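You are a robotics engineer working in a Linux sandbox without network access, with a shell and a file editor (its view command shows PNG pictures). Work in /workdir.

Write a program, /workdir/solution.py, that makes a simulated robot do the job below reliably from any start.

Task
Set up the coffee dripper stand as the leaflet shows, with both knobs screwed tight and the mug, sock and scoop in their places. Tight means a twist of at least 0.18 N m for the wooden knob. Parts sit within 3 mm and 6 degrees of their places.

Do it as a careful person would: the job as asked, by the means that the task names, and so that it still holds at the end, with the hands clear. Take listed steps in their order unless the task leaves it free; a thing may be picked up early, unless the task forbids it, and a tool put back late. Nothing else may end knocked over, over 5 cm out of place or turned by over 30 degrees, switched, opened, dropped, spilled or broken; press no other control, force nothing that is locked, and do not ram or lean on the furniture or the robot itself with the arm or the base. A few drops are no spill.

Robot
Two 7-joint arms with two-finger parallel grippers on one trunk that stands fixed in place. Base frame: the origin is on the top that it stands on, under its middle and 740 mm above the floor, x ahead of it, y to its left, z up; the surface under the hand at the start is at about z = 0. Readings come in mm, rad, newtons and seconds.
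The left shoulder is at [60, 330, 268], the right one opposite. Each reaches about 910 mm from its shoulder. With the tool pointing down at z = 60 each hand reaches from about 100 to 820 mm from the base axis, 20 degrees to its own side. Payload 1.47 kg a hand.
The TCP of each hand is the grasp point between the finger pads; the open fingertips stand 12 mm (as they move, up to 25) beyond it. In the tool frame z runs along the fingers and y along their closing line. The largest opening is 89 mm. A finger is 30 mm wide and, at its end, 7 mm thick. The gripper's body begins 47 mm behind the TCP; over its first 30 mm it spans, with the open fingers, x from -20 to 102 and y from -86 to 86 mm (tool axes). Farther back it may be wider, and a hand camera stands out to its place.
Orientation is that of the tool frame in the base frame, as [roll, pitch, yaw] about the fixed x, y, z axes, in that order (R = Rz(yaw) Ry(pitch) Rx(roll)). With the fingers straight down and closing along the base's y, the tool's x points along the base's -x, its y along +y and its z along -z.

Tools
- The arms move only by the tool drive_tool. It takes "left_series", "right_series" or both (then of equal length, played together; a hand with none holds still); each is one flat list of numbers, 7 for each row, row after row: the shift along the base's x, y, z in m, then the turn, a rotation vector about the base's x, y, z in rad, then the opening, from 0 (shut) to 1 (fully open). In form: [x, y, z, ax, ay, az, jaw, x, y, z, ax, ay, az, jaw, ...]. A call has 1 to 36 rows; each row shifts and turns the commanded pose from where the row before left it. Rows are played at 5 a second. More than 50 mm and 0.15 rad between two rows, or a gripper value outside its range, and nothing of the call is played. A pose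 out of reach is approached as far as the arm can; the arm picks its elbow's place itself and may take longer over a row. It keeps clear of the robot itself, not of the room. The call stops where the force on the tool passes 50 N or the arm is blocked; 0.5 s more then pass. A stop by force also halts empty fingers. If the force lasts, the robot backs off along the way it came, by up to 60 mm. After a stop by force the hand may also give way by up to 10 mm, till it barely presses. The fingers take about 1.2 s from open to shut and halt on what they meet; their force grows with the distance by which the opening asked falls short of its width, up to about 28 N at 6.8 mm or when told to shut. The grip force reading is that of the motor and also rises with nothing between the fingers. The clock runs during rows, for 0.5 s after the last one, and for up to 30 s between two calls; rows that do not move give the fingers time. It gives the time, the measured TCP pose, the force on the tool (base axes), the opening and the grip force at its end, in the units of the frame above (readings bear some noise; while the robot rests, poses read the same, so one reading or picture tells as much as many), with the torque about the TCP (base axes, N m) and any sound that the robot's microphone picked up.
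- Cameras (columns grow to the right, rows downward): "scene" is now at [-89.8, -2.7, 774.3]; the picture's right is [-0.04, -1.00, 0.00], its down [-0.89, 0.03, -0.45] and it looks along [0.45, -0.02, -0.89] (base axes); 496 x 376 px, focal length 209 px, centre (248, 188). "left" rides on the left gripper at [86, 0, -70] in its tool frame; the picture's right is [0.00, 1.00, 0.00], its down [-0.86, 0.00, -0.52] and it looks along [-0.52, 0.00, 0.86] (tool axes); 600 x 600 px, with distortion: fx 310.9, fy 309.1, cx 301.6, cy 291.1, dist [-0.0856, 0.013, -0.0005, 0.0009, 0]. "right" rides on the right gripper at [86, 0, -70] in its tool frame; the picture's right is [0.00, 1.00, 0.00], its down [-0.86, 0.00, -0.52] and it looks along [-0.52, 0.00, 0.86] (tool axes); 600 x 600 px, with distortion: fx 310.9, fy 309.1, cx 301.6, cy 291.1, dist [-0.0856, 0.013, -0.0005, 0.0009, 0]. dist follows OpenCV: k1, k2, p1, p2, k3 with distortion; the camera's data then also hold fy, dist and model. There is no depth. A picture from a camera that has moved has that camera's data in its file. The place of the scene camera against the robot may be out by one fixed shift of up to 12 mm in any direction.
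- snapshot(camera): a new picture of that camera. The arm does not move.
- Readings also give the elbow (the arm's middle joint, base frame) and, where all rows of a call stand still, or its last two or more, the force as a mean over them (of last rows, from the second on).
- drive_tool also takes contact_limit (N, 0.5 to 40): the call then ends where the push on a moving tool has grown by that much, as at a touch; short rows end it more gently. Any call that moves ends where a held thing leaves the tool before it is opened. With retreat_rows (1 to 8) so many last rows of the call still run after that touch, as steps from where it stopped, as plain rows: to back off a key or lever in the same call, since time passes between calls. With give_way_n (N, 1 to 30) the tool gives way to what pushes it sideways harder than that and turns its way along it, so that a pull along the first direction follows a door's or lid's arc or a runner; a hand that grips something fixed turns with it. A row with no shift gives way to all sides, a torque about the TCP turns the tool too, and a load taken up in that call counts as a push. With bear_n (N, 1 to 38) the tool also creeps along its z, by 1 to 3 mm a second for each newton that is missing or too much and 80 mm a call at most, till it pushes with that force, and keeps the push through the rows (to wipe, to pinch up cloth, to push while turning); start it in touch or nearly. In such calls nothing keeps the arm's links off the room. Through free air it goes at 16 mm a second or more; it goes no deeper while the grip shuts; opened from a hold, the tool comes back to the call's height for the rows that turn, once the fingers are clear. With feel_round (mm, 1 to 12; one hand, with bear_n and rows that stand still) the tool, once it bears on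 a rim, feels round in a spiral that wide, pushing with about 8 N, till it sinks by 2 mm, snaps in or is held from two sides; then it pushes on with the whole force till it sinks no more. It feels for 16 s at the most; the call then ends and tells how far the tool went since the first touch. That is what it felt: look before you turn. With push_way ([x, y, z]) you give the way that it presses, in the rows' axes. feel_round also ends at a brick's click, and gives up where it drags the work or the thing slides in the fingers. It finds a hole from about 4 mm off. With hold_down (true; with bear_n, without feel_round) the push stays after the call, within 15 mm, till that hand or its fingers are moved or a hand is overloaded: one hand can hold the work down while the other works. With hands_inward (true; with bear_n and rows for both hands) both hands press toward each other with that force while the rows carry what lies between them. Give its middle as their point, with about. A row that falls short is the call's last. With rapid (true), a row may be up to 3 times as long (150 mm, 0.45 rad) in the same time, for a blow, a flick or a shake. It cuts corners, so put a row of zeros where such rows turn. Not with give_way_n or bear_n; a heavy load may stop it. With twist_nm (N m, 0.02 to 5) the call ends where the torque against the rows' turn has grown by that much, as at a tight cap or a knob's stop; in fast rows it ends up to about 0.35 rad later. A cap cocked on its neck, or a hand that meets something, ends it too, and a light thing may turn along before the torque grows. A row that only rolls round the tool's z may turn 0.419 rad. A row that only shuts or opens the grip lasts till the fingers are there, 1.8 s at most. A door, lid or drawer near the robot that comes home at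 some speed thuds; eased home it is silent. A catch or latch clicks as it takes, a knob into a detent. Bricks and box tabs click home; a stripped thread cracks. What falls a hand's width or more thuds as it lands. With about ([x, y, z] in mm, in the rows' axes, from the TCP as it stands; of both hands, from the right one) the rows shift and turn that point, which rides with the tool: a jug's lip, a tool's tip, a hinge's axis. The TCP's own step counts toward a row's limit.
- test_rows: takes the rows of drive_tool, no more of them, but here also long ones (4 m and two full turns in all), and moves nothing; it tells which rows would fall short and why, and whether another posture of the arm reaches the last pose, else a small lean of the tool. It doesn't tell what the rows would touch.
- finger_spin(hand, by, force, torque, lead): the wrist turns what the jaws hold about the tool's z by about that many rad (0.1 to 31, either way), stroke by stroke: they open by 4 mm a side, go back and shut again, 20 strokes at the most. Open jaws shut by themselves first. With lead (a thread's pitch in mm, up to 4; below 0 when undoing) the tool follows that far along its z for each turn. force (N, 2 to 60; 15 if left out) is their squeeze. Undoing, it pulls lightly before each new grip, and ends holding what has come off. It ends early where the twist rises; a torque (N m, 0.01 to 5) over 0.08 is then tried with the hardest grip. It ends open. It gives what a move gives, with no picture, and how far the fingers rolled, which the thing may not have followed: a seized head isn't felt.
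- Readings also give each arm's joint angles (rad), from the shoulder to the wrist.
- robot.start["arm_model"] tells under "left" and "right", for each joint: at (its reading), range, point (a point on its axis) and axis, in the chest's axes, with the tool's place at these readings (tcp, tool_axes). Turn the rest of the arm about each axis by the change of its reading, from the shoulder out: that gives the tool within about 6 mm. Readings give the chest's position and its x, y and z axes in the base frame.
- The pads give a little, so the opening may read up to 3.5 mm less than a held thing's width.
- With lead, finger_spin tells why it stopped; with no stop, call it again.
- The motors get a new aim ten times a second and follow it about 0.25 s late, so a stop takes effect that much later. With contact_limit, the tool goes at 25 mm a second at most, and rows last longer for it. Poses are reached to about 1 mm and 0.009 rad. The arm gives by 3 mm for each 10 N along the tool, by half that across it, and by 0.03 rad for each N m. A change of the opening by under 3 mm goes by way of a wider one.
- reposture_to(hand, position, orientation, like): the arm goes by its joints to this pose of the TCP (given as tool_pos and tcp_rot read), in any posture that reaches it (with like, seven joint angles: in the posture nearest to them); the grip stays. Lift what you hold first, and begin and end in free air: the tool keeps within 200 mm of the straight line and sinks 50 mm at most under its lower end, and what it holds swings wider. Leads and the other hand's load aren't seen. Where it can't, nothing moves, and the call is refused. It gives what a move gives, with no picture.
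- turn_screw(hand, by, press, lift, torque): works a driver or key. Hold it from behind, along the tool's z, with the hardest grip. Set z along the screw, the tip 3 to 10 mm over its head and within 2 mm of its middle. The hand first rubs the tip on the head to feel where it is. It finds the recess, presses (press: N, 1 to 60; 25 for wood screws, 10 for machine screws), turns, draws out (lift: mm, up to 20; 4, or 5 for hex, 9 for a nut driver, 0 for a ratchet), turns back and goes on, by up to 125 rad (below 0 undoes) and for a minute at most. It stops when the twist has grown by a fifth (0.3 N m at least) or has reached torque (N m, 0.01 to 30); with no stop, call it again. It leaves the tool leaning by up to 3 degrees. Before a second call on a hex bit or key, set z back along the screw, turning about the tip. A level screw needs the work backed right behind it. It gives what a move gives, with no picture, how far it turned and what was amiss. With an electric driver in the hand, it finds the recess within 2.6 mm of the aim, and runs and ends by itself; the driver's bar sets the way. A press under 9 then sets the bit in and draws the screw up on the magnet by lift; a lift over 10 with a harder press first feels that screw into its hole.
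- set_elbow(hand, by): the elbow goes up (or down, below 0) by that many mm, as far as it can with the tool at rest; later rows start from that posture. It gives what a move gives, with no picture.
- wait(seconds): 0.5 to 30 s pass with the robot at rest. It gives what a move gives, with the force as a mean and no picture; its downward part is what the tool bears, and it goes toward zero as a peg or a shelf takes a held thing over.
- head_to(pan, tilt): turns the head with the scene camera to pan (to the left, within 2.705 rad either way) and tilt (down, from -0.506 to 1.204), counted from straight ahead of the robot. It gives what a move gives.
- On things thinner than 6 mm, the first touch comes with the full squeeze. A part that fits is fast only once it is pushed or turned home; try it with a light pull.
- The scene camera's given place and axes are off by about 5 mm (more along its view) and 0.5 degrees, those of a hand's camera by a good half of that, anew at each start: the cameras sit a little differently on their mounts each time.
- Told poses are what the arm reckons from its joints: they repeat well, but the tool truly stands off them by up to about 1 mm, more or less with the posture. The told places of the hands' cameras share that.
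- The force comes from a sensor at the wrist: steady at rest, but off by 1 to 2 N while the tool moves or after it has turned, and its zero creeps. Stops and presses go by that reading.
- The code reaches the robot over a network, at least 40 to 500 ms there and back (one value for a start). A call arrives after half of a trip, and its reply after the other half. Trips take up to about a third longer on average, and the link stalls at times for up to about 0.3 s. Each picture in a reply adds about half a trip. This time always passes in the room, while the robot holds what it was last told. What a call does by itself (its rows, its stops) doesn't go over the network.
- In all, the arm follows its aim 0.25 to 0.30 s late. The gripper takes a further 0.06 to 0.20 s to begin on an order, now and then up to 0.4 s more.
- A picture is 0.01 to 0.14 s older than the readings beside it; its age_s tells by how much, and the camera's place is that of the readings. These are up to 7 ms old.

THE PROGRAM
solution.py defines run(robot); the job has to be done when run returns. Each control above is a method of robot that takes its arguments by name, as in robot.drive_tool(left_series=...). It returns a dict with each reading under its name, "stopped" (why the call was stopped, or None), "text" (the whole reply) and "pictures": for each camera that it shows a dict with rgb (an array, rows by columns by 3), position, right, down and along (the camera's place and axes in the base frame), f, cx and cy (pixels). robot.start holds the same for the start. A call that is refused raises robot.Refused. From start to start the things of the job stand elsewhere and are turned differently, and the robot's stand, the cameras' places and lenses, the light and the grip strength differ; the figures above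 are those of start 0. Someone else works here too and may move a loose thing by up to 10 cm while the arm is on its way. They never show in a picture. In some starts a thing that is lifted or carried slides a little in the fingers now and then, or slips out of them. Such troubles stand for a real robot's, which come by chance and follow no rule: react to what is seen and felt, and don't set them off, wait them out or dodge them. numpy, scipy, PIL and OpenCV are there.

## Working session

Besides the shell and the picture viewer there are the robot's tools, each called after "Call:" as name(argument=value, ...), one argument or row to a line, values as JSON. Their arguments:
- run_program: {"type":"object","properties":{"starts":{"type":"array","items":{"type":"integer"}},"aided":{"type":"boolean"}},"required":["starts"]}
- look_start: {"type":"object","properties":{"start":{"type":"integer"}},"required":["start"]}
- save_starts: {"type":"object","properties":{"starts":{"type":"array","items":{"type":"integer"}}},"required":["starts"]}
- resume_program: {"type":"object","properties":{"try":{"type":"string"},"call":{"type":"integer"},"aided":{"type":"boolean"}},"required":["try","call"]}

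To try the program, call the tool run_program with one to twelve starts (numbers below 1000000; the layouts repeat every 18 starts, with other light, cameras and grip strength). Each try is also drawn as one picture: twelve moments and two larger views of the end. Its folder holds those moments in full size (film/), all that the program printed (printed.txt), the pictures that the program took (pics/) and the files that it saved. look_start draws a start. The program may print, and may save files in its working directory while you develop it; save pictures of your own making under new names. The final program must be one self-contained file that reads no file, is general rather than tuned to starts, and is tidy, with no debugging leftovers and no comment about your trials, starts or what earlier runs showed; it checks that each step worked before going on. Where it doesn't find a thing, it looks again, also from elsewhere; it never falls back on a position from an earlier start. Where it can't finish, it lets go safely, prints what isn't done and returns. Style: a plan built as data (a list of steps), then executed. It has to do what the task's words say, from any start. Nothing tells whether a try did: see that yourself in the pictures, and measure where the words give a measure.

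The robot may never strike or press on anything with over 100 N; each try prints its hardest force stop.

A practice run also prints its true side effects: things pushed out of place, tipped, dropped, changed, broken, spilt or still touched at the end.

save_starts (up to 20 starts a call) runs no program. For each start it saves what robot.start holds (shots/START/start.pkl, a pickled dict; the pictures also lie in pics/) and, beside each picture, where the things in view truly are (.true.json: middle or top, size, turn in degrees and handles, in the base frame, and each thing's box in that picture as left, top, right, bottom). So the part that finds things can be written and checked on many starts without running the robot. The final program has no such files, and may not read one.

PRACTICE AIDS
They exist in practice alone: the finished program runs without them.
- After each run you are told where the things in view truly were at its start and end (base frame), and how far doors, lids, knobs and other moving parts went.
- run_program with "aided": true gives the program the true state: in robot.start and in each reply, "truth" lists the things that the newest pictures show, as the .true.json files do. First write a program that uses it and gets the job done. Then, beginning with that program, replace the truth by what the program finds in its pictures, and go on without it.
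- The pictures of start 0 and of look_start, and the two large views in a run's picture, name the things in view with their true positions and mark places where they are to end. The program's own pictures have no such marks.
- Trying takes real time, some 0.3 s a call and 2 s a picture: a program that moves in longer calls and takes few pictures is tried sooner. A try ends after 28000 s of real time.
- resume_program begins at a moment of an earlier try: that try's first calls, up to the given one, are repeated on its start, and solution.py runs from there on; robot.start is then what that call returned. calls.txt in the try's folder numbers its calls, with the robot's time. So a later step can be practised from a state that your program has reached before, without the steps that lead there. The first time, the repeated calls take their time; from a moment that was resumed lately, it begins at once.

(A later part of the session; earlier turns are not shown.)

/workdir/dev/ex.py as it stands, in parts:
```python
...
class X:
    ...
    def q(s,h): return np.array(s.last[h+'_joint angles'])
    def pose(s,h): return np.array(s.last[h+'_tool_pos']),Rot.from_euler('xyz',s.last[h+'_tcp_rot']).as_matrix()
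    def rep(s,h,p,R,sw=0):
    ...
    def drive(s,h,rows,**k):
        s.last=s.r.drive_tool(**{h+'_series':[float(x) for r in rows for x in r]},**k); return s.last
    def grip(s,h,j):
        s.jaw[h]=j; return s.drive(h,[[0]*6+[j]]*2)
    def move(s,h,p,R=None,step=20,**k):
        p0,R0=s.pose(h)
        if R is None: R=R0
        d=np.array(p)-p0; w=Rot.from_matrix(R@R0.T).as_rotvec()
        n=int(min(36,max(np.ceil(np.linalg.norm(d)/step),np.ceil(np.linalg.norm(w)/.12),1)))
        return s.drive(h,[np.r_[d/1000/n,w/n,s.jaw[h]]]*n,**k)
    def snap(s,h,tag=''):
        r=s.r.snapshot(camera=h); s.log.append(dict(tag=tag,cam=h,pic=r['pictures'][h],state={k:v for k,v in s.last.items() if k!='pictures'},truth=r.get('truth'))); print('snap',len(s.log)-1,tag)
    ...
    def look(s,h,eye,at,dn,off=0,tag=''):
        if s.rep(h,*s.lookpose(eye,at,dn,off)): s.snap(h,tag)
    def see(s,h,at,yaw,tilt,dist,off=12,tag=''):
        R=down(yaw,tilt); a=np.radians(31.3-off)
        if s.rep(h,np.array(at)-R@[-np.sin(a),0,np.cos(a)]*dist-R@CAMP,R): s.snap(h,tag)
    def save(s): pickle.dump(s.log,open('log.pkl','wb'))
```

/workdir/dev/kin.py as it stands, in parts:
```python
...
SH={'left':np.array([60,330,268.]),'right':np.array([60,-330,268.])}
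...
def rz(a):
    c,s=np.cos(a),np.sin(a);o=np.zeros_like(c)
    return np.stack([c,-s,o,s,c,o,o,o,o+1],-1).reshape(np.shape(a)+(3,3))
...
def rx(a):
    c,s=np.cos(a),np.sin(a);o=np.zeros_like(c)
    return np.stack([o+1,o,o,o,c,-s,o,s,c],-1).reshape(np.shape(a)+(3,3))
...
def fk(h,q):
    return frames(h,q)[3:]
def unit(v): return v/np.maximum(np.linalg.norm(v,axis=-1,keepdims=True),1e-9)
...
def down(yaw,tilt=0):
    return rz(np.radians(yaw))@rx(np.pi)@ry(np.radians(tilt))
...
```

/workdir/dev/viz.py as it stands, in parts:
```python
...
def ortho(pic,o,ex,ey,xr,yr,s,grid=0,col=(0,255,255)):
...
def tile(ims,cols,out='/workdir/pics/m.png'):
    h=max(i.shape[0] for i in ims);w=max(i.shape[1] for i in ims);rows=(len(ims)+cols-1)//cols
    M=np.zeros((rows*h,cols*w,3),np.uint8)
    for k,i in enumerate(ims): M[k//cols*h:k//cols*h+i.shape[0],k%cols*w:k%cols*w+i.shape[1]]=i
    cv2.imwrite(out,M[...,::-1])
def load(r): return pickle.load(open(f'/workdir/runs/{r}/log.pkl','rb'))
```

View /workdir/pics/m.png

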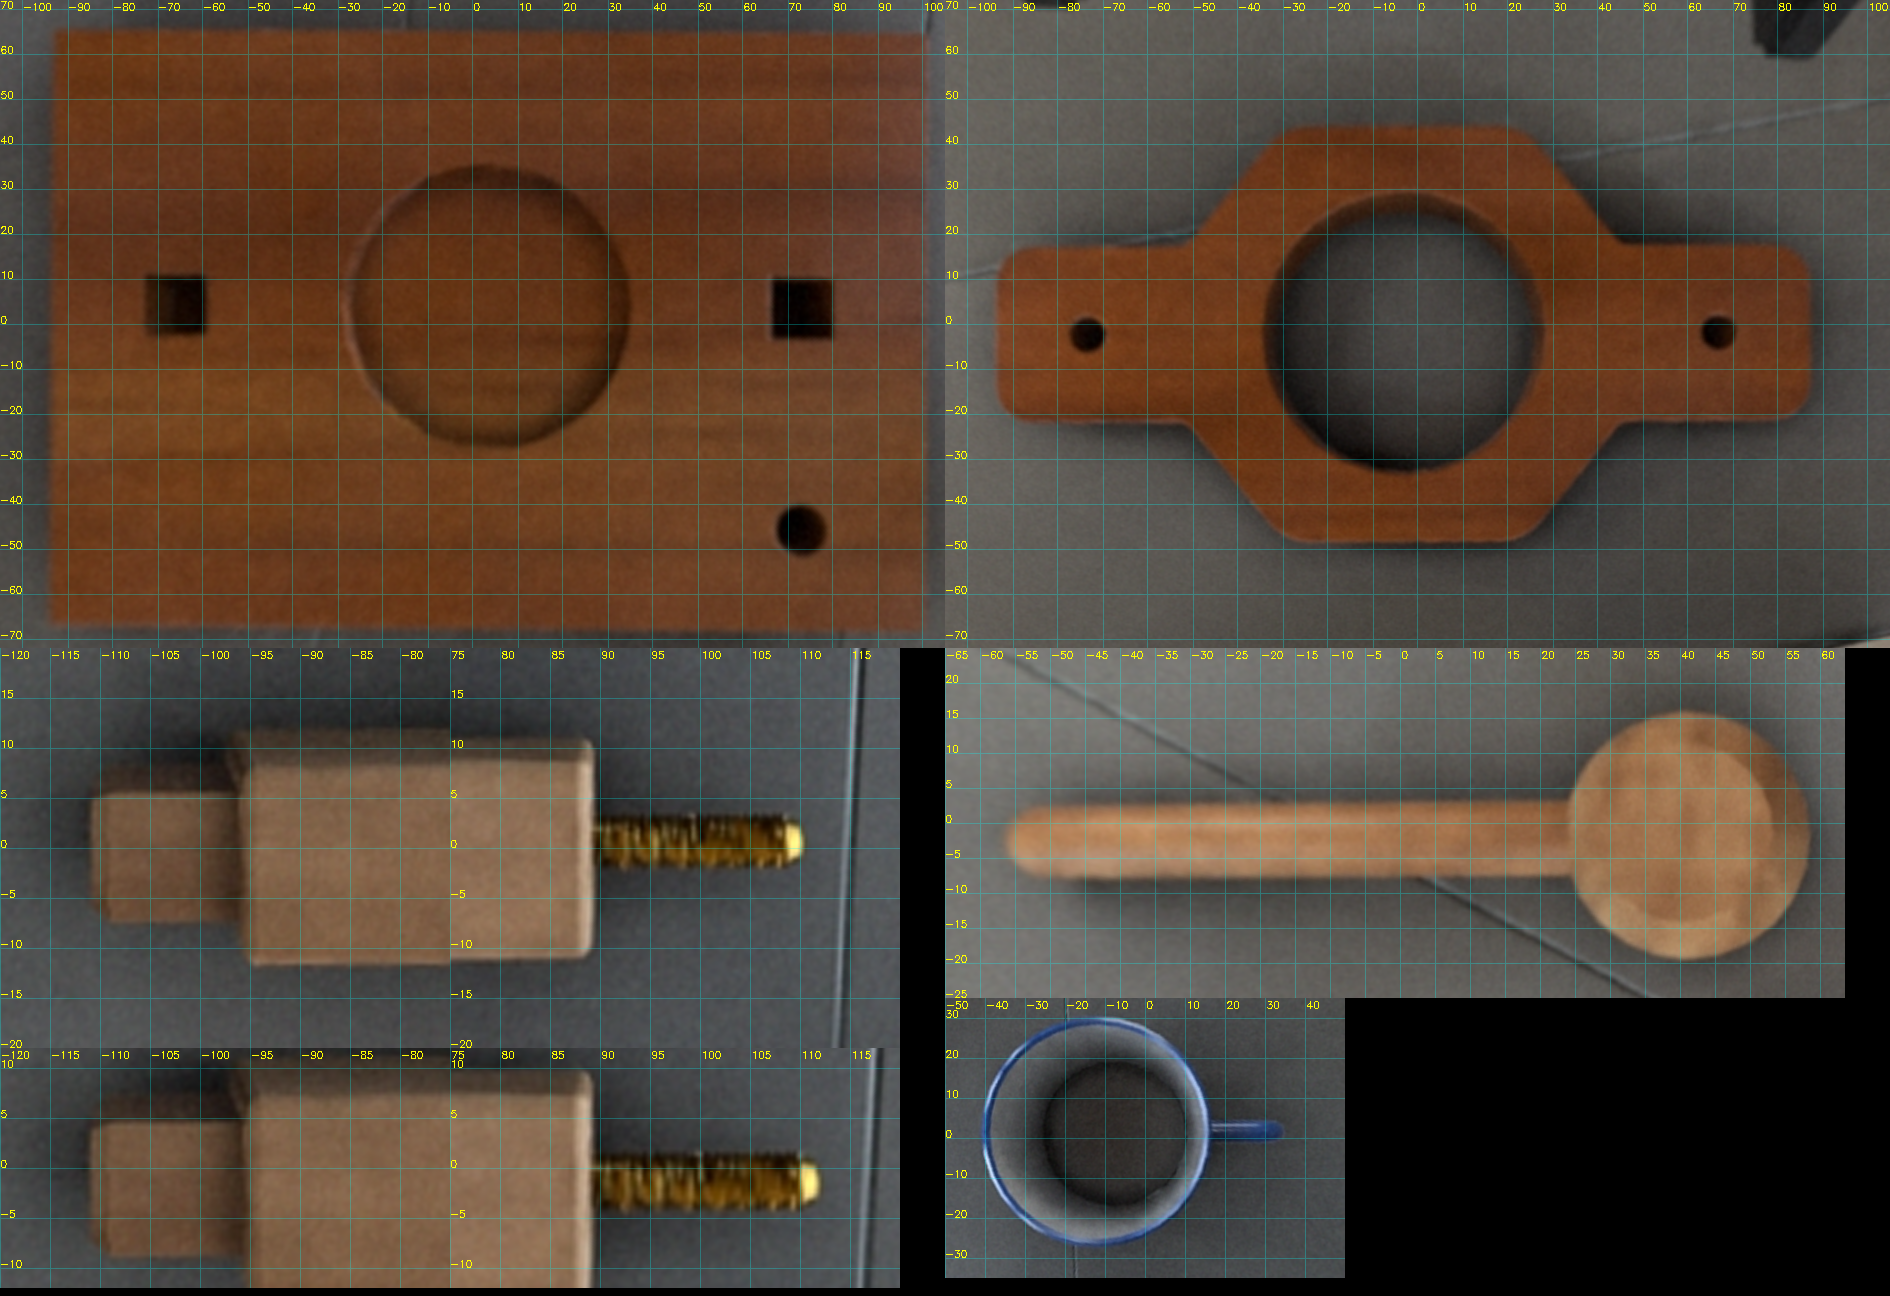

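```bash
cd /workdir; cat > solution.py <<'E'
import sys; sys.path.insert(0,'/workdir/dev')
from ex import *
def run(robot):
    a=X(robot); z=np.array([0,0,1.])
    def joints(h,q):
        p,R=fk(h,np.array(q,float))
        a.last=robot.reposture_to(hand=h,position=p.tolist(),orientation=Rot.from_matrix(R).as_euler('xyz').tolist(),like=list(map(float,q))); print(a.q(h))
    a.rep('right',[450,-200,300],down(0))
    a.rep('left',[450,300,330],down(0))
    joints('right',[0,0,0,np.pi/2,0,np.pi/2,0])
    a.look('left',[330,230,400],[220,-330,400],z,off=5,tag='arm')
    joints('right',[-.8,0,0,np.pi/2,0,np.pi/2,0])
    joints('right',[-np.pi/2,0,0,np.pi/2,0,np.pi/2,0])
    a.look('left',[250,120,400],[60,-330,350],z,off=5,tag='arm')
    a.look('left',[450,100,400],[-50,0,400],z,off=5,tag='pole')
    a.look('left',[300,50,200],[0,0,60],z,off=5,tag='pole')
    a.rep('left',[450,300,330],down(0))
    joints('right',[-.6,0,0,np.pi/2,0,np.pi/2,0])
    a.rep('right',[400,-300,300],down(0))
    m=np.array([196,-258,33.]); d=np.array([np.cos(np.radians(43)),np.sin(np.radians(43)),0])
    a.look('right',m+d*150+z*130,m,z,off=10,tag='mug')
    a.look('right',m+d*140+z*50,m,z,off=15,tag='mug')
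    a.look('right',m+d*150+z*130,m,z,off=10,tag='mug')
    a.rep('right',[400,-200,250],down(0))
    a.see('right',[460,-106,12],0,-30,120,tag='knob')
    a.see('right',[460,-106,12],0,19,115,tag='knob')
    a.rep('right',[450,-50,200],down(0))
    a.see('right',[558,120,10],-17,-35,135,tag='scoop')
    a.rep('right',[450,-50,200],down(0))
    for yaw,tilt in((0,19),(0,-25),(90,-25),(-90,-25),(-150,-25)):
        a.see('right',[380,66,30],yaw,tilt,170,tag='sock')
        p,R=a.pose('right'); a.rep('right',p+z*100,R)
    a.rep('right',[350,-100,300],down(-90))
    a.look('right',[100,-200,250],[0,0,100],z,off=5,tag='pole')
    a.save()
E
```

```text
(no output)
```

Call:
run_program(
  starts=[18],
)

```text
start 18: the program ran to its end; ended at 73 s after 47 calls; force stops 0; side effects: none; picture: runs/006_start18/film.png
truly, at the start (base frame, mm): dripper base middle [194.0, 159.0, 11.0], turned 143.0 degrees; dripper post middle [214.0, -31.0, 10.0], turned 48.0 degrees; dripper post middle [182.0, -102.0, 10.0], turned 45.0 degrees; dripper top middle [347.0, 319.0, 7.0], turned -146.0 degrees; enamel mug middle [204.0, -267.0, 33.0], turned -47.0 degrees; cotton coffee sock middle [380.0, 66.0, 15.0], turned 176.0 degrees; coffee scoop middle [558.0, 120.0, 9.0], turned -17.0 degrees; wooden knob middle [460.0, -106.0, 13.0], turned -75.0 degrees; wooden knob middle [401.0, 215.0, 13.0], turned -40.0 degrees; leaflet middle [282.0, 536.0, 133.0], turned 47.0 degrees; clay beaker middle [64.0, -106.0, 46.0], turned 45.0 degrees
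truly, at the end (base frame, mm): dripper base middle [194.0, 159.0, 11.0], turned 143.0 degrees; dripper post middle [214.0, -31.0, 10.0], turned 48.0 degrees; dripper post middle [182.0, -102.0, 10.0], turned 45.0 degrees; dripper top middle [347.0, 319.0, 7.0], turned -146.0 degrees; enamel mug middle [204.0, -267.0, 33.0], turned -47.0 degrees; cotton coffee sock middle [380.0, 66.0, 15.0], turned 176.0 degrees; coffee scoop middle [558.0, 120.0, 9.0], turned -17.0 degrees; wooden knob middle [449.0, -100.0, 13.0], turned -74.0 degrees; wooden knob middle [401.0, 215.0, 13.0], turned -40.0 degrees; clay beaker middle [64.0, -106.0, 46.0], turned 45.0 degrees; leaflet middle [282.0, 536.0, 133.0], turned 47.0 degrees; scoop block middle [679.0, 283.0, 13.0], turned 45.0 degrees
[ 0.216 -0.003 -0.213  1.574 -0.003  1.569  0.005]
snap 0 arm
[-0.206 -0.003 -0.595  1.576  0.002  1.571  0.   ]
[-0.609  0.    -0.963  1.571  0.002  1.571 -0.002]
snap 1 arm
snap 2 pole
snap 3 pole
[-0.14  -0.002 -0.457  1.573 -0.003  1.567  0.005]
snap 4 mug
snap 5 mug
snap 6 mug
snap 7 knob
snap 8 knob
no ik [557.076 120.282  80.765]
snap 9 sock
snap 10 sock
snap 11 sock
snap 12 sock
snap 13 sock
snap 14 pole
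```

```bash
cd /workdir/dev; python3 - <<'E'
from viz import *
L=load('006_start18')
A=ortho(L[0]['pic'],[60,-330,0],[1,0,0],[0,0,1],(-150,550),(-20,750),.9,50)
B=ortho(L[1]['pic'],[60,-330,0],[1,0,0],[0,0,1],(-250,250),(-20,750),.9,50)
C=ortho(L[2]['pic'],[0,0,0],[0,1,0],[0,0,1],(-200,200),(-20,850),.8,50)
D=ortho(L[14]['pic'],[0,0,0],[1,0,0],[0,0,1],(-150,100),(-20,250),2,20)
E=ortho(L[3]['pic'],[0,0,0],[0,1,0],[0,0,1],(-100,100),(-20,250),2,20)
a=np.radians(-47)
F=ortho(L[5]['pic'],[195.8,-258.2,0],[np.cos(a),np.sin(a),0],[0,0,1],(-40,60),(-10,80),6,10)
tile([A,B,C,D,E,F],3)
tile([L[i]['pic']['rgb'][0:400,100:500] for i in (7,8,9,10,11,12,13)],4,'/workdir/pics/m1.png')
E
```

```text
(no output)
```

View /workdir/pics/m.png

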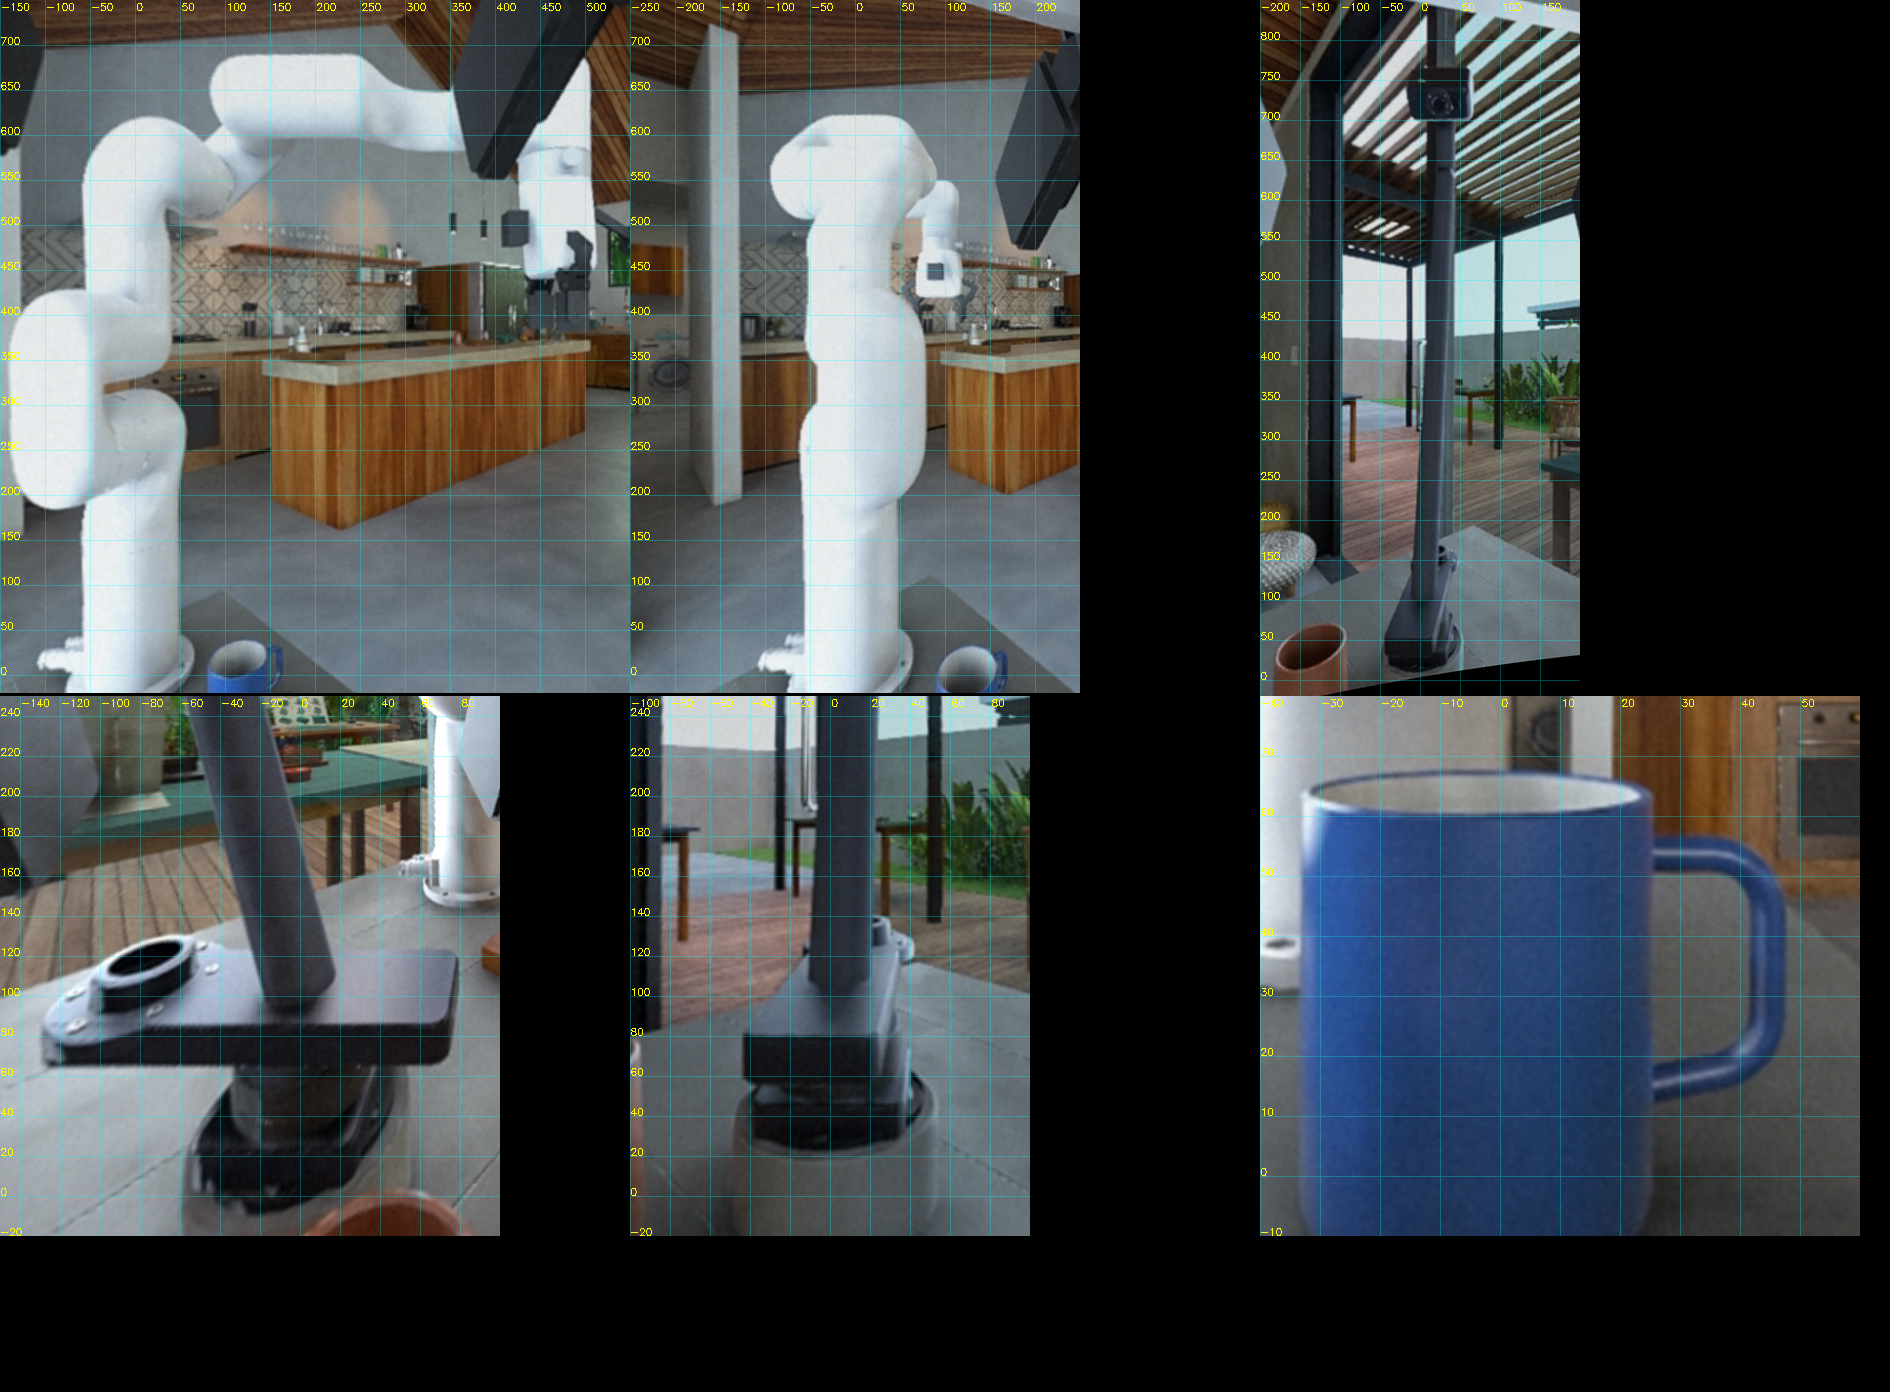

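View /workdir/pics/m1.png

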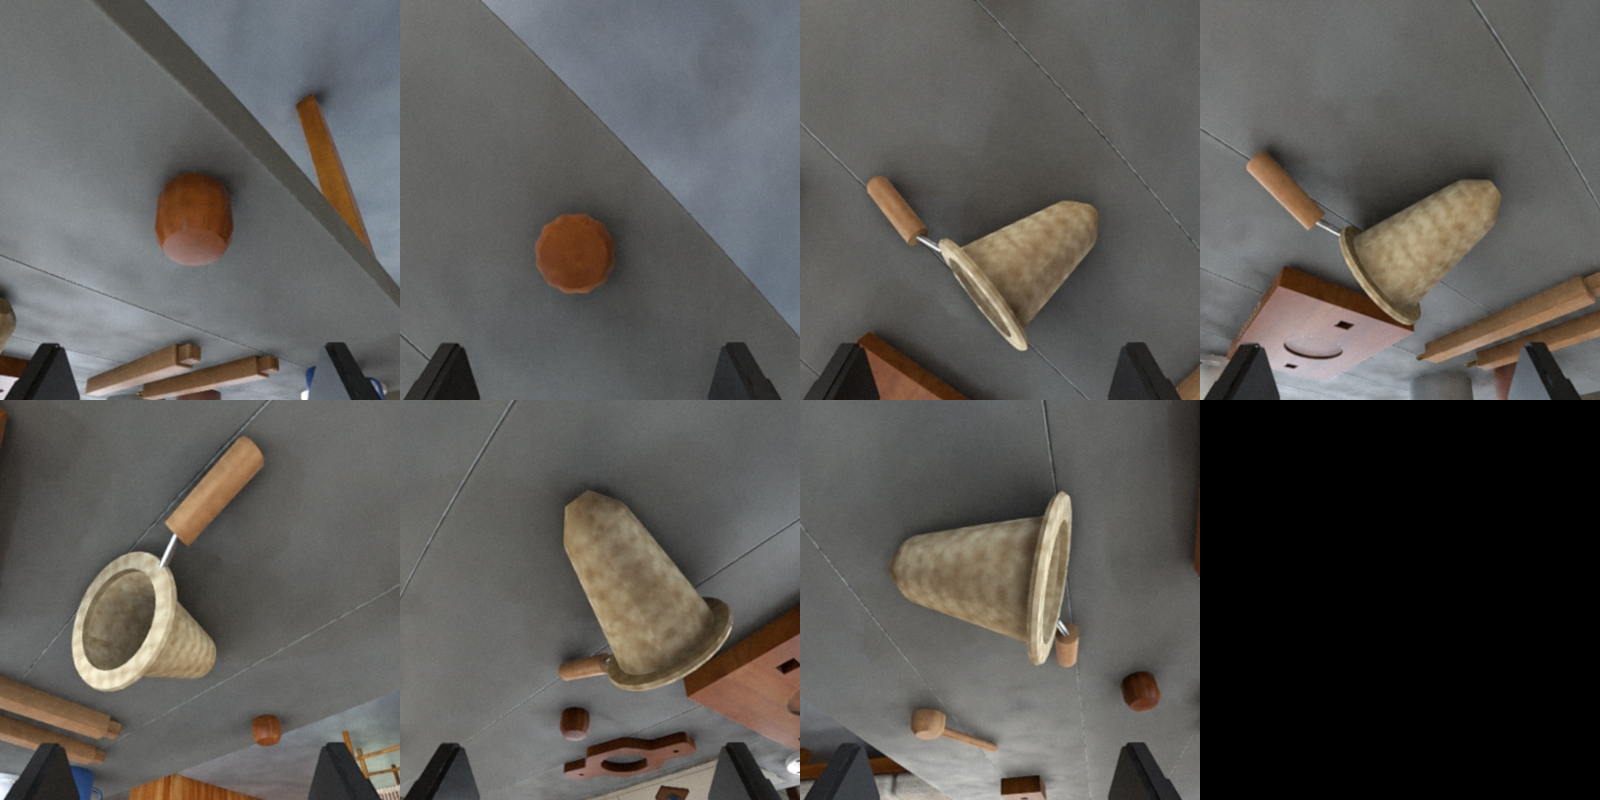

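```bash
cd /workdir/dev; python3 - <<'E'
from viz import *
L=load('005_start18')
def ax(a): a=np.radians(a); return np.array([np.cos(a),np.sin(a),0]),np.array([-np.sin(a),np.cos(a),0])
ims=[ortho(L[i]['pic'],[0,0,z],*ax(45),(-700,1100),(-600,900),.34,100) for i,z in((4,0),(0,-740),(3,-740))]
for s,a in((12,90),(14,135),(5,45)):
    ims.append(ortho(pickle.load(open(f'../shots/{s}/start.pkl','rb'))['pictures']['scene'],[0,0,0],*ax(a),(-700,1100),(-600,900),.34,100))
tile(ims,3)
E
```

```text
(no output)
```

View /workdir/pics/m.png

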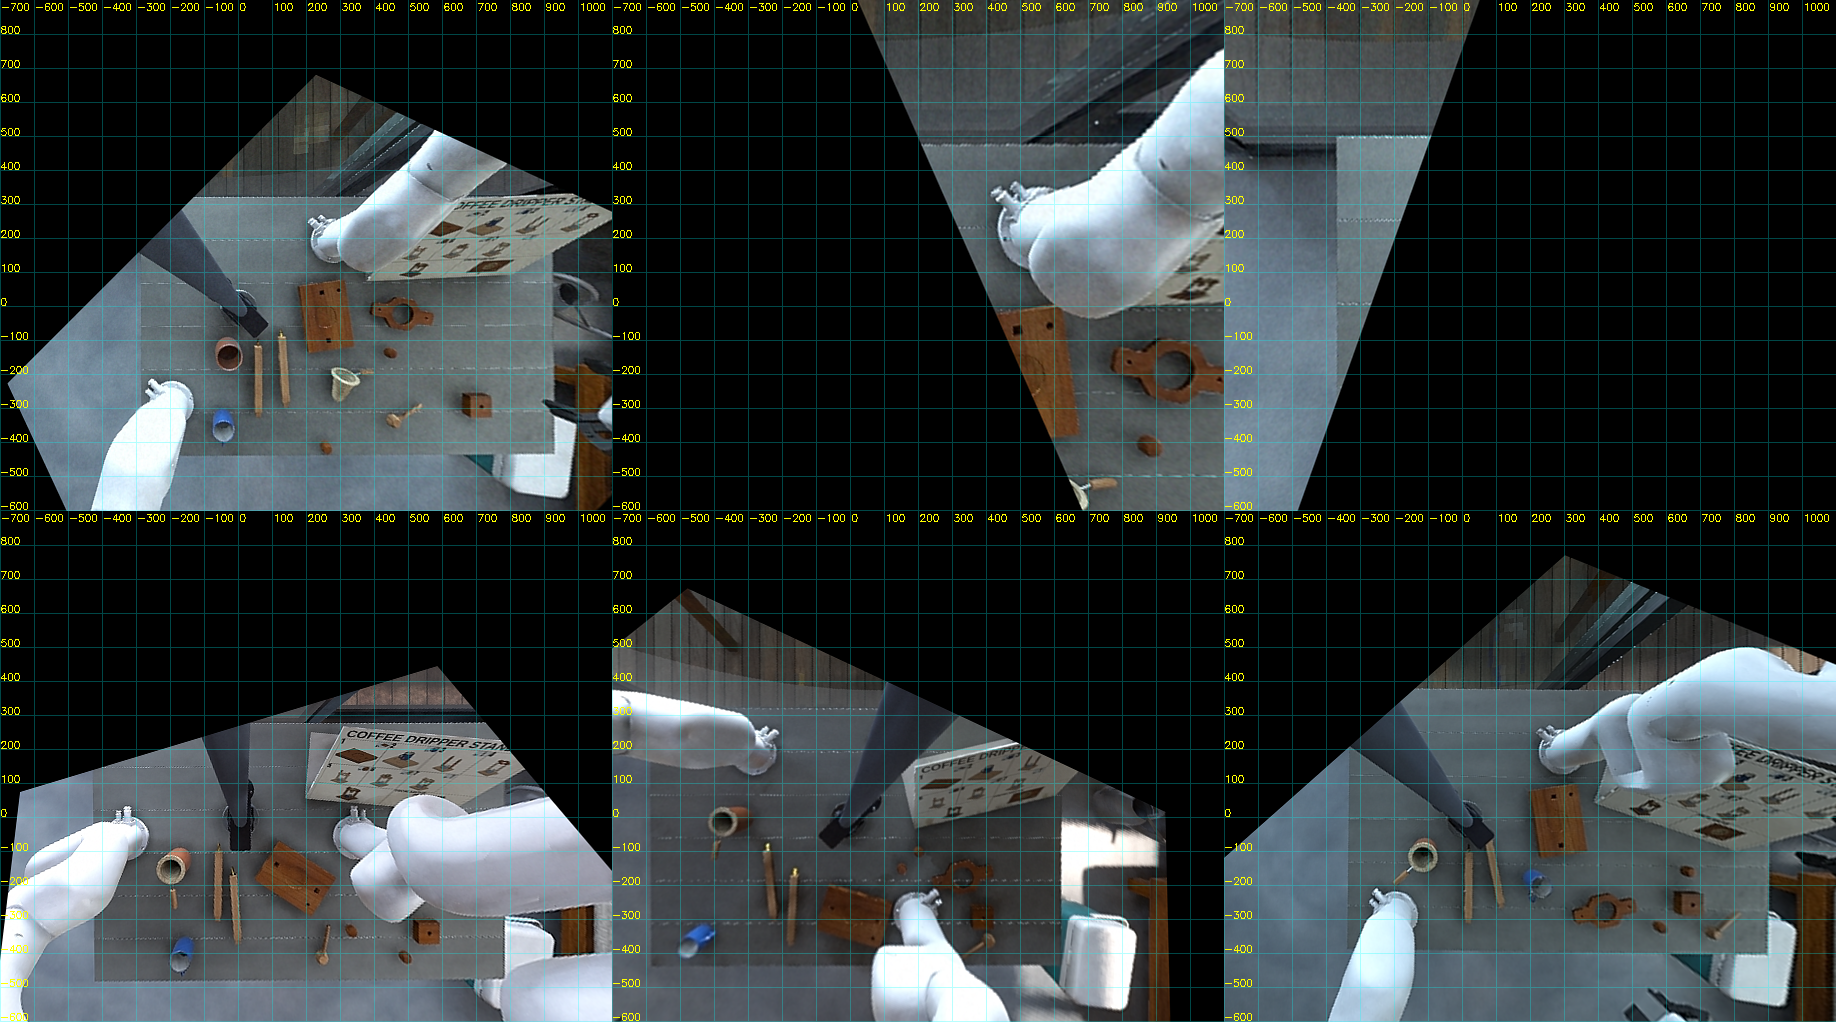

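```bash
cd /workdir/dev; python3 - <<'E'
from viz import *
import json,glob
L=load('005_start18')
a=np.radians(45);U=np.array([np.cos(a),np.sin(a),0]);V=np.array([-np.sin(a),np.cos(a),0])
def ld(f):
    p={k:np.array(v) if isinstance(v,list) else v for k,v in json.load(open(f[:-3]+'json')).items()};p['rgb']=cv2.imread(f)[...,::-1].copy();return p
P=[ld(f) for f in sorted(glob.glob('../runs/002_start0/pics/00[468]_left.png'))]+[L[0]['pic']]
for p in P: print(p['position']@U,p['position']@V)
ims=[ortho(p,V*470,U,[0,0,1],(350,800),(230,330) ,2,25) for p in P]
tile(ims,2)
E
```

```text
589.444212797106 -99.98489885977773
675.7819507799835 -26.657925650732793
494.6919041181086 -33.09259735953037
-24.53660530717321 152.24008998946368
```

View /workdir/pics/m.png

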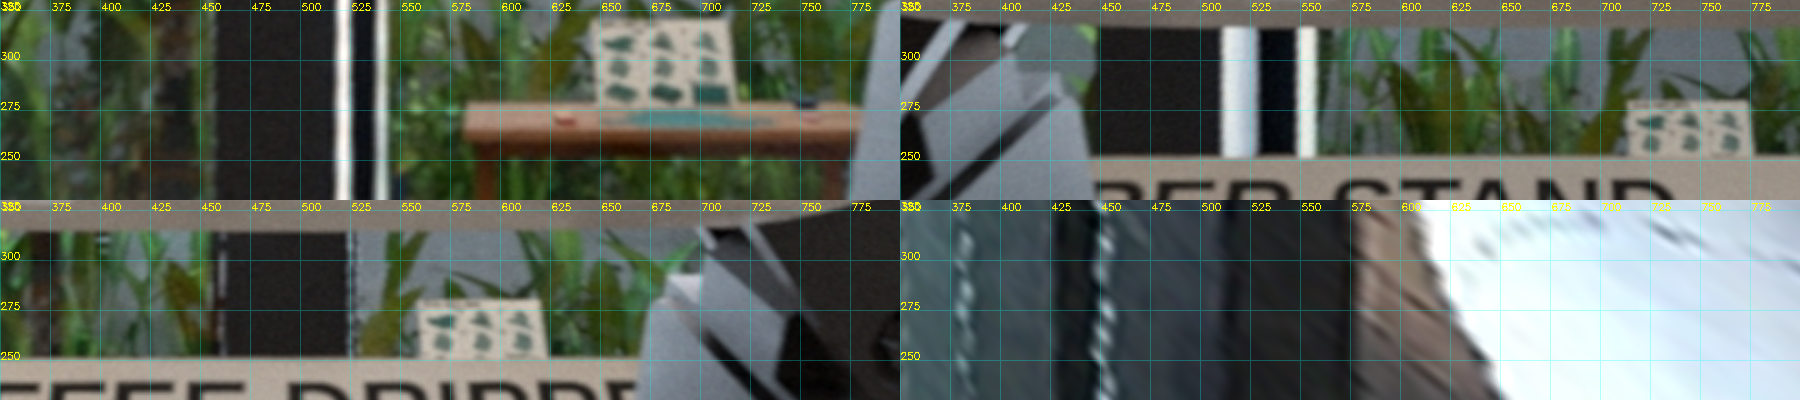

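```bash
cd /workdir; cat >> dev/ex.py <<'E'
def T(p,R=np.eye(3)):
    M=np.eye(4);M[:3,:3]=R;M[:3,3]=p;return M
inv=np.linalg.inv
def up(M,d): return T([0,0,d])@M
def rzd(a): return rz(np.radians(a))
def tip(w): return 25.1-(62-np.sqrt(62**2-((w-14)/2)**2))
class Y(X):
    def P(s,h): return T(*s.pose(h))
    def go(s,h,M,sw=0): return s.rep(h,M[:3,3],M[:3,:3],sw)
    def mv(s,h,M,step=20,**k):
        r=s.move(h,M[:3,3],M[:3,:3],step,**k); s.show(h); return r
    def show(s,h,tag=''):
        r=s.last; L=r['text'].split('\n'); ex=[l for l in L if not l.startswith(('left','right','chest','head','clock'))]
        print(tag,r['clock'],r[h+'_tool_pos'],r[h+'_force'],r[h+'_torque'],r[h+'_opening'],r[h+'_gripper_force'],ex)
    def tell(s,name):
        r=s.r.snapshot(camera='scene')
        for t in r['truth']:
            if any(n in t['name'] for n in name.split()): print('   TRUTH',t)
E
cat > solution.py <<'E'
import sys; sys.path.insert(0,'/workdir/dev')
from ex import *
def run(robot):
    a=Y(robot); z=np.array([0,0,1.])
    B=T([462,27,0],rzd(56))
    a.rep('left',[400,300,330],down(0))
    h='right'
    M=T([208,-233,0],rzd(10))@T([-12,0,0]); G=T([0,0,62],down(0))
    a.go(h,up(M@G,200)); a.go(h,up(M@G,70)); a.mv(h,M@G); a.grip(h,0); a.show(h,'mug'); a.snap(h,'mug held')
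    a.mv(h,up(M@G,100)); 
    Mt=B@T([0,5,18],rzd(241))
    a.go(h,up(Mt@G,100)); a.mv(h,up(Mt@G,12)); a.snap(h,'mug over'); a.mv(h,up(Mt@G,-3),step=2,contact_limit=4)
    a.grip(h,1); a.mv(h,up(Mt@G,100)); a.tell('mug base')
    for (c,yaw),sx,th,k in ((([336,-92,10],46),68,35,0),(([252,-141,10],45),-68,20,0)):
        P=T(c,rzd(yaw)@rx(-np.pi/2))@T([0,0,-111])
        t=np.radians(th); zt=1.5+25*np.cos(t)+16*np.sin(t)
        Rg=down(yaw-90,th); pc=(P@[0,0,156,1])[:3]; Hg=T(pc-Rg[:,2]*(zt-10)/np.cos(t),Rg); G=inv(P)@Hg
        a.go(h,up(Hg,250)); a.grip(h,.45); a.go(h,up(Hg,60)); a.mv(h,Hg); a.grip(h,0); a.show(h,'post'); a.snap(h,'post held'); a.mv(h,up(Hg,100)); a.go(h,up(Hg,280))
        best=None
        for k in range(4):
            Pt=B@T([sx,5,7],rzd(90*k)); Ht=Pt@G; sc=Ht[:2,2]@unit(Ht[:2,3]-SH[h][:2])
            if best is None or sc>best[0]: best=(sc,Ht)
        Ht=best[1]
        a.go(h,up(Ht,130)); a.go(h,up(Ht,40)); a.mv(h,up(Ht,20)); a.snap(h,'post over'); a.tell('post')
        for i in range(6):
            a.mv(h,up(a.P(h),-5),step=1.5,contact_limit=8)
            if a.last['stopped']: break
        print('rest',a.P(h)[2,3]-Ht[2,3])
        a.drive(h,[[0]*7]*10,bear_n=20,feel_round=4,push_way=[0,0,-1]); a.show(h,'feel'); print('rest',(a.P(h)-Ht)[:3,3])
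        a.tell('post base')
        a.grip(h,.5); a.show(h); a.mv(h,a.P(h)@T([0,0,-60])); a.mv(h,up(a.P(h),100)); a.tell('post base')
    a.save()
E
```

```text
(no output)
```

Call:
run_program(
  starts=[11],
  aided=true,
)

```text
start 11: the program ran to its end; ended at 133 s after 64 calls; force stops 0; side effects: none; picture: runs/007_start11/film.png
truly, at the start (base frame, mm): dripper base middle [462.0, 27.0, 11.0], turned 56.0 degrees; dripper post middle [336.0, -92.0, 10.0], turned 46.0 degrees; dripper post middle [252.0, -141.0, 10.0], turned 45.0 degrees; dripper top middle [477.0, 299.0, 7.0], turned 37.0 degrees; enamel mug middle [208.0, -233.0, 33.0], turned 10.0 degrees; cotton coffee sock middle [266.0, 125.0, 15.0], turned -138.0 degrees; coffee scoop middle [568.0, 213.0, 9.0], turned 106.0 degrees; wooden knob middle [709.0, 144.0, 13.0], turned 50.0 degrees; wooden knob middle [634.0, 123.0, 13.0], turned -21.0 degrees; scoop block middle [679.0, 283.0, 13.0], turned 45.0 degrees; leaflet middle [366.0, 549.0, 133.0], turned 56.0 degrees; clay beaker middle [64.0, -106.0, 46.0], turned 45.0 degrees
truly, at the end (base frame, mm): dripper base middle [462.0, 27.0, 11.0], turned 56.0 degrees; dripper post middle [502.0, 93.0, 133.0], turned -34.0 degrees; dripper post middle [362.0, -113.0, 22.0], turned -34.0 degrees; dripper top middle [477.0, 299.0, 7.0], turned 37.0 degrees; enamel mug middle [463.0, 18.0, 51.0], turned -64.0 degrees; cotton coffee sock middle [266.0, 125.0, 15.0], turned -138.0 degrees; coffee scoop middle [568.0, 213.0, 9.0], turned 106.0 degrees; wooden knob middle [709.0, 144.0, 13.0], turned 50.0 degrees; wooden knob middle [634.0, 123.0, 13.0], turned -21.0 degrees; leaflet middle [366.0, 549.0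, 133.0], turned 56.0 degrees; clay beaker middle [64.0, -106.0, 46.0], turned 45.0 degrees; scoop block middle [679.0, 283.0, 13.0], turned 45.0 degrees
, 'yaw': 45.0, 'tilt': 90, 'foot_top_z': [0.0, 20.0]}
 87.7 [214.8, -104.5, 30.5] [-1.9, 2.5, 4.0] [-0.23, -0.11, -0.03] 39.6 0.0 []
post 89.5 [214.8, -104.7, 30.6] [-1.7, 2.5, 4.1] [-0.24, -0.08, -0.04] 20.0 27.6 []
snap 4 post held
 91.8 [214.3, -103.6, 130.3] [-1.9, 2.8, 3.2] [-0.26, -0.09, -0.04] 20.0 28.3 []
 99.6 [408.1, -43.0, 191.7] [0.2, -0.4, -1.3] [0.08, -0.04, 0.06] 20.0 28.0 []
snap 5 post over
   TRUTH {'name': 'dripper post', 'centre': [502.0, 93.0, 133.0], 'size': [20.0, 20.0, 222.0], 'yaw': -34.0, 'tilt': 0, 'foot_top_z': [22.0, 244.0]}
   TRUTH {'name': 'dripper post', 'centre': [421.0, -23.0, 139.0], 'size': [20.0, 20.0, 222.0], 'yaw': -34.0, 'tilt': 3, 'foot_top_z': [28.0, 250.0]}
 102.0 [408.2, -43.7, 186.2] [-0.1, 0.0, -0.5] [-0.01, 0.01, 0.0] 20.0 27.9 []
 103.6 [408.9, -43.6, 185.4] [-1.6, -1.3, 5.7] [-0.08, 0.16, 0.01] 20.0 28.2 []
 105.2 [410.1, -42.2, 184.7] [-2.1, -1.5, 12.2] [0.08, 0.17, 0.07] 20.0 27.6 []
 106.8 [411.4, -41.0, 184.1] [-1.9, -0.7, 18.0] [0.2, 0.09, 0.03] 20.0 28.0 []
 108.4 [412.5, -40.1, 183.4] [-2.2, -0.1, 22.7] [0.42, 0.05, 0.03] 20.0 27.8 []
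 110.0 [413.1, -39.2, 178.7] [-1.5, 0.4, 24.1] [0.54, -0.06, 0.05] 20.0 27.5 []
rest 8.25148098108096
feel 127.0 [413.2, -38.3, 177.9] [-0.2, -1.5, 9.2] [-0.08, -0.04, 0.0] 20.0 28.2 ['the right tool went since the first touch: [0.1, 1.0, -0.8]']
rest [4.814 5.245 7.451]
   TRUTH {'name': 'dripper base', 'centre': [462.0, 27.0, 11.0], 'size': [190.0, 130.0, 22.0], 'yaw': 56.0, 'tilt': 0, 'foot_top_z': [0.0, 22.0]}
   TRUTH {'name': 'dripper post', 'centre': [502.0, 93.0, 133.0], 'size': [20.0, 20.0, 222.0], 'yaw': -34.0, 'tilt': 0, 'foot_top_z': [22.0, 244.0]}
   TRUTH {'name': 'dripper post', 'centre': [425.0, -21.0, 133.0], 'size': [20.0, 20.0, 222.0], 'yaw': -34.0, 'tilt': 1, 'foot_top_z': [22.0, 244.0]}
 129.5 [413.3, -38.4, 177.9] [0.1, 0.1, 0.0] [-0.01, 0.0, 0.01] 44.0 0.0 []
 130.9 [378.9, -85.9, 192.0] [0.0, -0.2, 0.4] [-0.02, 0.02, 0.01] 44.0 0.1 []
 132.7 [379.9, -85.5, 292.9] [0.1, 0.1, 0.0] [-0.01, 0.0, 0.01] 44.0 0.1 []
   TRUTH {'name': 'dripper base', 'centre': [462.0, 27.0, 11.0], 'size': [190.0, 130.0, 22.0], 'yaw': 56.0, 'tilt': 0, 'foot_top_z': [0.0, 22.0]}
   TRUTH {'name': 'dripper post', 'centre': [502.0, 93.0, 133.0], 'size': [20.0, 20.0, 222.0], 'yaw': -34.0, 'tilt': 0, 'foot_top_z': [22.0, 244.0]}
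   TRUTH {'name': 'dripper post', 'centre': [362.0, -113.0, 22.0], 'size': [20.0, 20.0, 222.0], 'yaw': -34.0, 'tilt': 98, 'foot_top_z': [-3.0, 46.0]}
```

```bash
cd /workdir; cut -c1-330 runs/007_start11/printed.txt | head -40
```

```text
 11.3 [195.5, -234.2, 63.1] [-0.3, 2.2, 3.3] [-0.4, -0.05, 0.01] 88.8 0.1 []
mug 13.8 [195.8, -235.2, 62.9] [0.1, 2.3, 3.2] [-0.37, 0.01, 0.01] 56.8 27.2 []
snap 0 mug held
 16.0 [195.7, -235.1, 161.7] [0.1, 2.1, 2.1] [-0.36, 0.01, 0.01] 56.8 27.6 []
 21.2 [457.2, 29.4, 92.3] [0.1, 1.9, 1.9] [-0.32, 0.0, 0.01] 56.8 27.1 []
snap 1 mug over
 24.1 [457.6, 29.4, 81.1] [-0.3, 0.0, 0.4] [-0.03, -0.01, 0.0] 56.8 26.9 ["stopped in row 8 (right hand): the force on the tool changed by as much as was asked; the commanded pose now lies on the row's line, as far along as the tool got"]
 27.6 [458.3, 29.2, 180.2] [-0.2, -0.2, -0.1] [0.02, -0.02, -0.01] 88.8 0.0 []
   TRUTH {'name': 'dripper base', 'centre': [462.0, 27.0, 11.0], 'size': [190.0, 130.0, 22.0], 'yaw': 56.0, 'tilt': 0, 'foot_top_z': [0.0, 22.0]}
   TRUTH {'name': 'enamel mug', 'centre': [463.0, 18.0, 51.0], 'size': [81.0, 57.0, 66.0], 'yaw': -64.0, 'tilt': 0, 'foot_top_z': [18.0, 84.0]}
 35.0 [292.9, -50.3, 31.9] [-0.5, 0.7, 0.8] [-0.03, 0.01, -0.01] 40.0 0.1 []
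post 36.8 [293.0, -50.4, 31.7] [-0.6, 0.5, 1.0] [-0.02, 0.01, -0.02] 20.0 27.6 []
snap 2 post held
 39.0 [292.5, -50.5, 131.1] [-0.6, 0.3, 0.3] [0.03, 0.02, 0.0] 20.0 27.6 []
 46.5 [483.2, 68.6, 198.9] [1.4, -1.9, -3.9] [0.52, -0.1, 0.28] 20.0 28.8 []
snap 3 post over
   TRUTH {'name': 'dripper post', 'centre': [497.0, 90.0, 138.0], 'size': [20.0, 20.0, 222.0], 'yaw': -34.0, 'tilt': 4, 'foot_top_z': [27.0, 250.0]}
   TRUTH {'name': 'dripper post', 'centre': [252.0, -141.0, 10.0], 'size': [20.0, 20.0, 222.0], 'yaw': 45.0, 'tilt': 90, 'foot_top_z': [0.0, 20.0]}
 49.0 [483.4, 68.8, 193.2] [0.1, 0.1, -0.4] [-0.04, 0.02, 0.01] 20.0 28.2 []
 50.6 [483.6, 69.2, 192.9] [-1.4, -1.5, 6.1] [-0.09, 0.1, -0.02] 20.0 28.0 []
 52.2 [484.5, 70.2, 192.7] [-1.4, -1.5, 11.7] [0.04, 0.05, 0.02] 20.0 27.6 []
 53.8 [485.5, 71.1, 192.0] [-1.4, -1.1, 17.4] [0.15, -0.01, 0.01] 20.0 28.5 []
 55.4 [486.4, 72.6, 191.7] [-1.0, -1.0, 21.3] [0.26, -0.1, 0.01] 20.0 27.4 []
 57.0 [486.9, 73.1, 189.5] [-0.6, 0.1, 23.7] [0.41, -0.22, -0.01] 20.0 28.0 []
rest 11.686392454446946
feel 74.0 [487.1, 74.0, 188.6] [0.0, -1.7, 8.8] [-0.17, -0.12, -0.04] 20.0 27.9 ['the right tool went since the first touch: [0.0, 1.1, -0.7]']
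rest [ 3.05   5.369 10.786]
   TRUTH {'name': 'dripper base', 'centre': [462.0, 27.0, 11.0], 'size': [190.0, 130.0, 22.0], 'yaw': 56.0, 'tilt': 0, 'foot_top_z': [0.0, 22.0]}
   TRUTH {'name': 'dripper post', 'centre': [500.0, 92.0, 133.0], 'size': [20.0, 20.0, 222.0], 'yaw': -34.0, 'tilt': 1, 'foot_top_z': [22.0, 244.0]}
   TRUTH {'name': 'dripper post', 'centre': [252.0, -141.0, 10.0], 'size': [20.0, 20.0, 222.0], 'yaw': 45.0, 'tilt': 90, 'foot_top_z': [0.0, 20.0]}
 76.8 [487.1, 74.1, 188.8] [0.1, 0.2, 0.0] [-0.02, 0.0, 0.0] 44.0 0.1 []
 78.4 [456.8, 32.3, 216.0] [0.0, 0.1, 0.1] [-0.01, 0.0, 0.0] 44.0 0.1 []
 80.2 [456.4, 33.2, 315.1] [-0.2, 0.6, -0.3] [-0.01, -0.03, -0.05] 44.0 0.1 []
   TRUTH {'name': 'dripper base', 'centre': [462.0, 27.0, 11.0], 'size': [190.0, 130.0, 22.0], 'yaw': 56.0, 'tilt': 0, 'foot_top_z': [0.0, 22.0]}
   TRUTH {'name': 'dripper post', 'centre': [502.0, 93.0, 133.0], 'size': [20.0, 20.0, 222.0], 'yaw': -34.0, 'tilt': 0, 'foot_top_z': [22.0, 244.0]}
   TRUTH {'name': 'dripper post', 'centre': [252.0, -141.0, 10.0], 'size': [20.0, 20.0, 222.0], 'yaw': 45.0, 'tilt': 90, 'foot_top_z': [0.0, 20.0]}
 87.7 [214.8, -104.5, 30.5] [-1.9, 2.5, 4.0] [-0.23, -0.11, -0.03] 39.6 0.0 []
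post 89.5 [214.8, -104.7, 30.6] [-1.7, 2.5, 4.1] [-0.24, -0.08, -0.04] 20.0 27.6 []
snap 4 post held
 91.8 [214.3, -103.6, 130.3] [-1.9, 2.8, 3.2] [-0.26, -0.09, -0.04] 20.0 28.3 []
```

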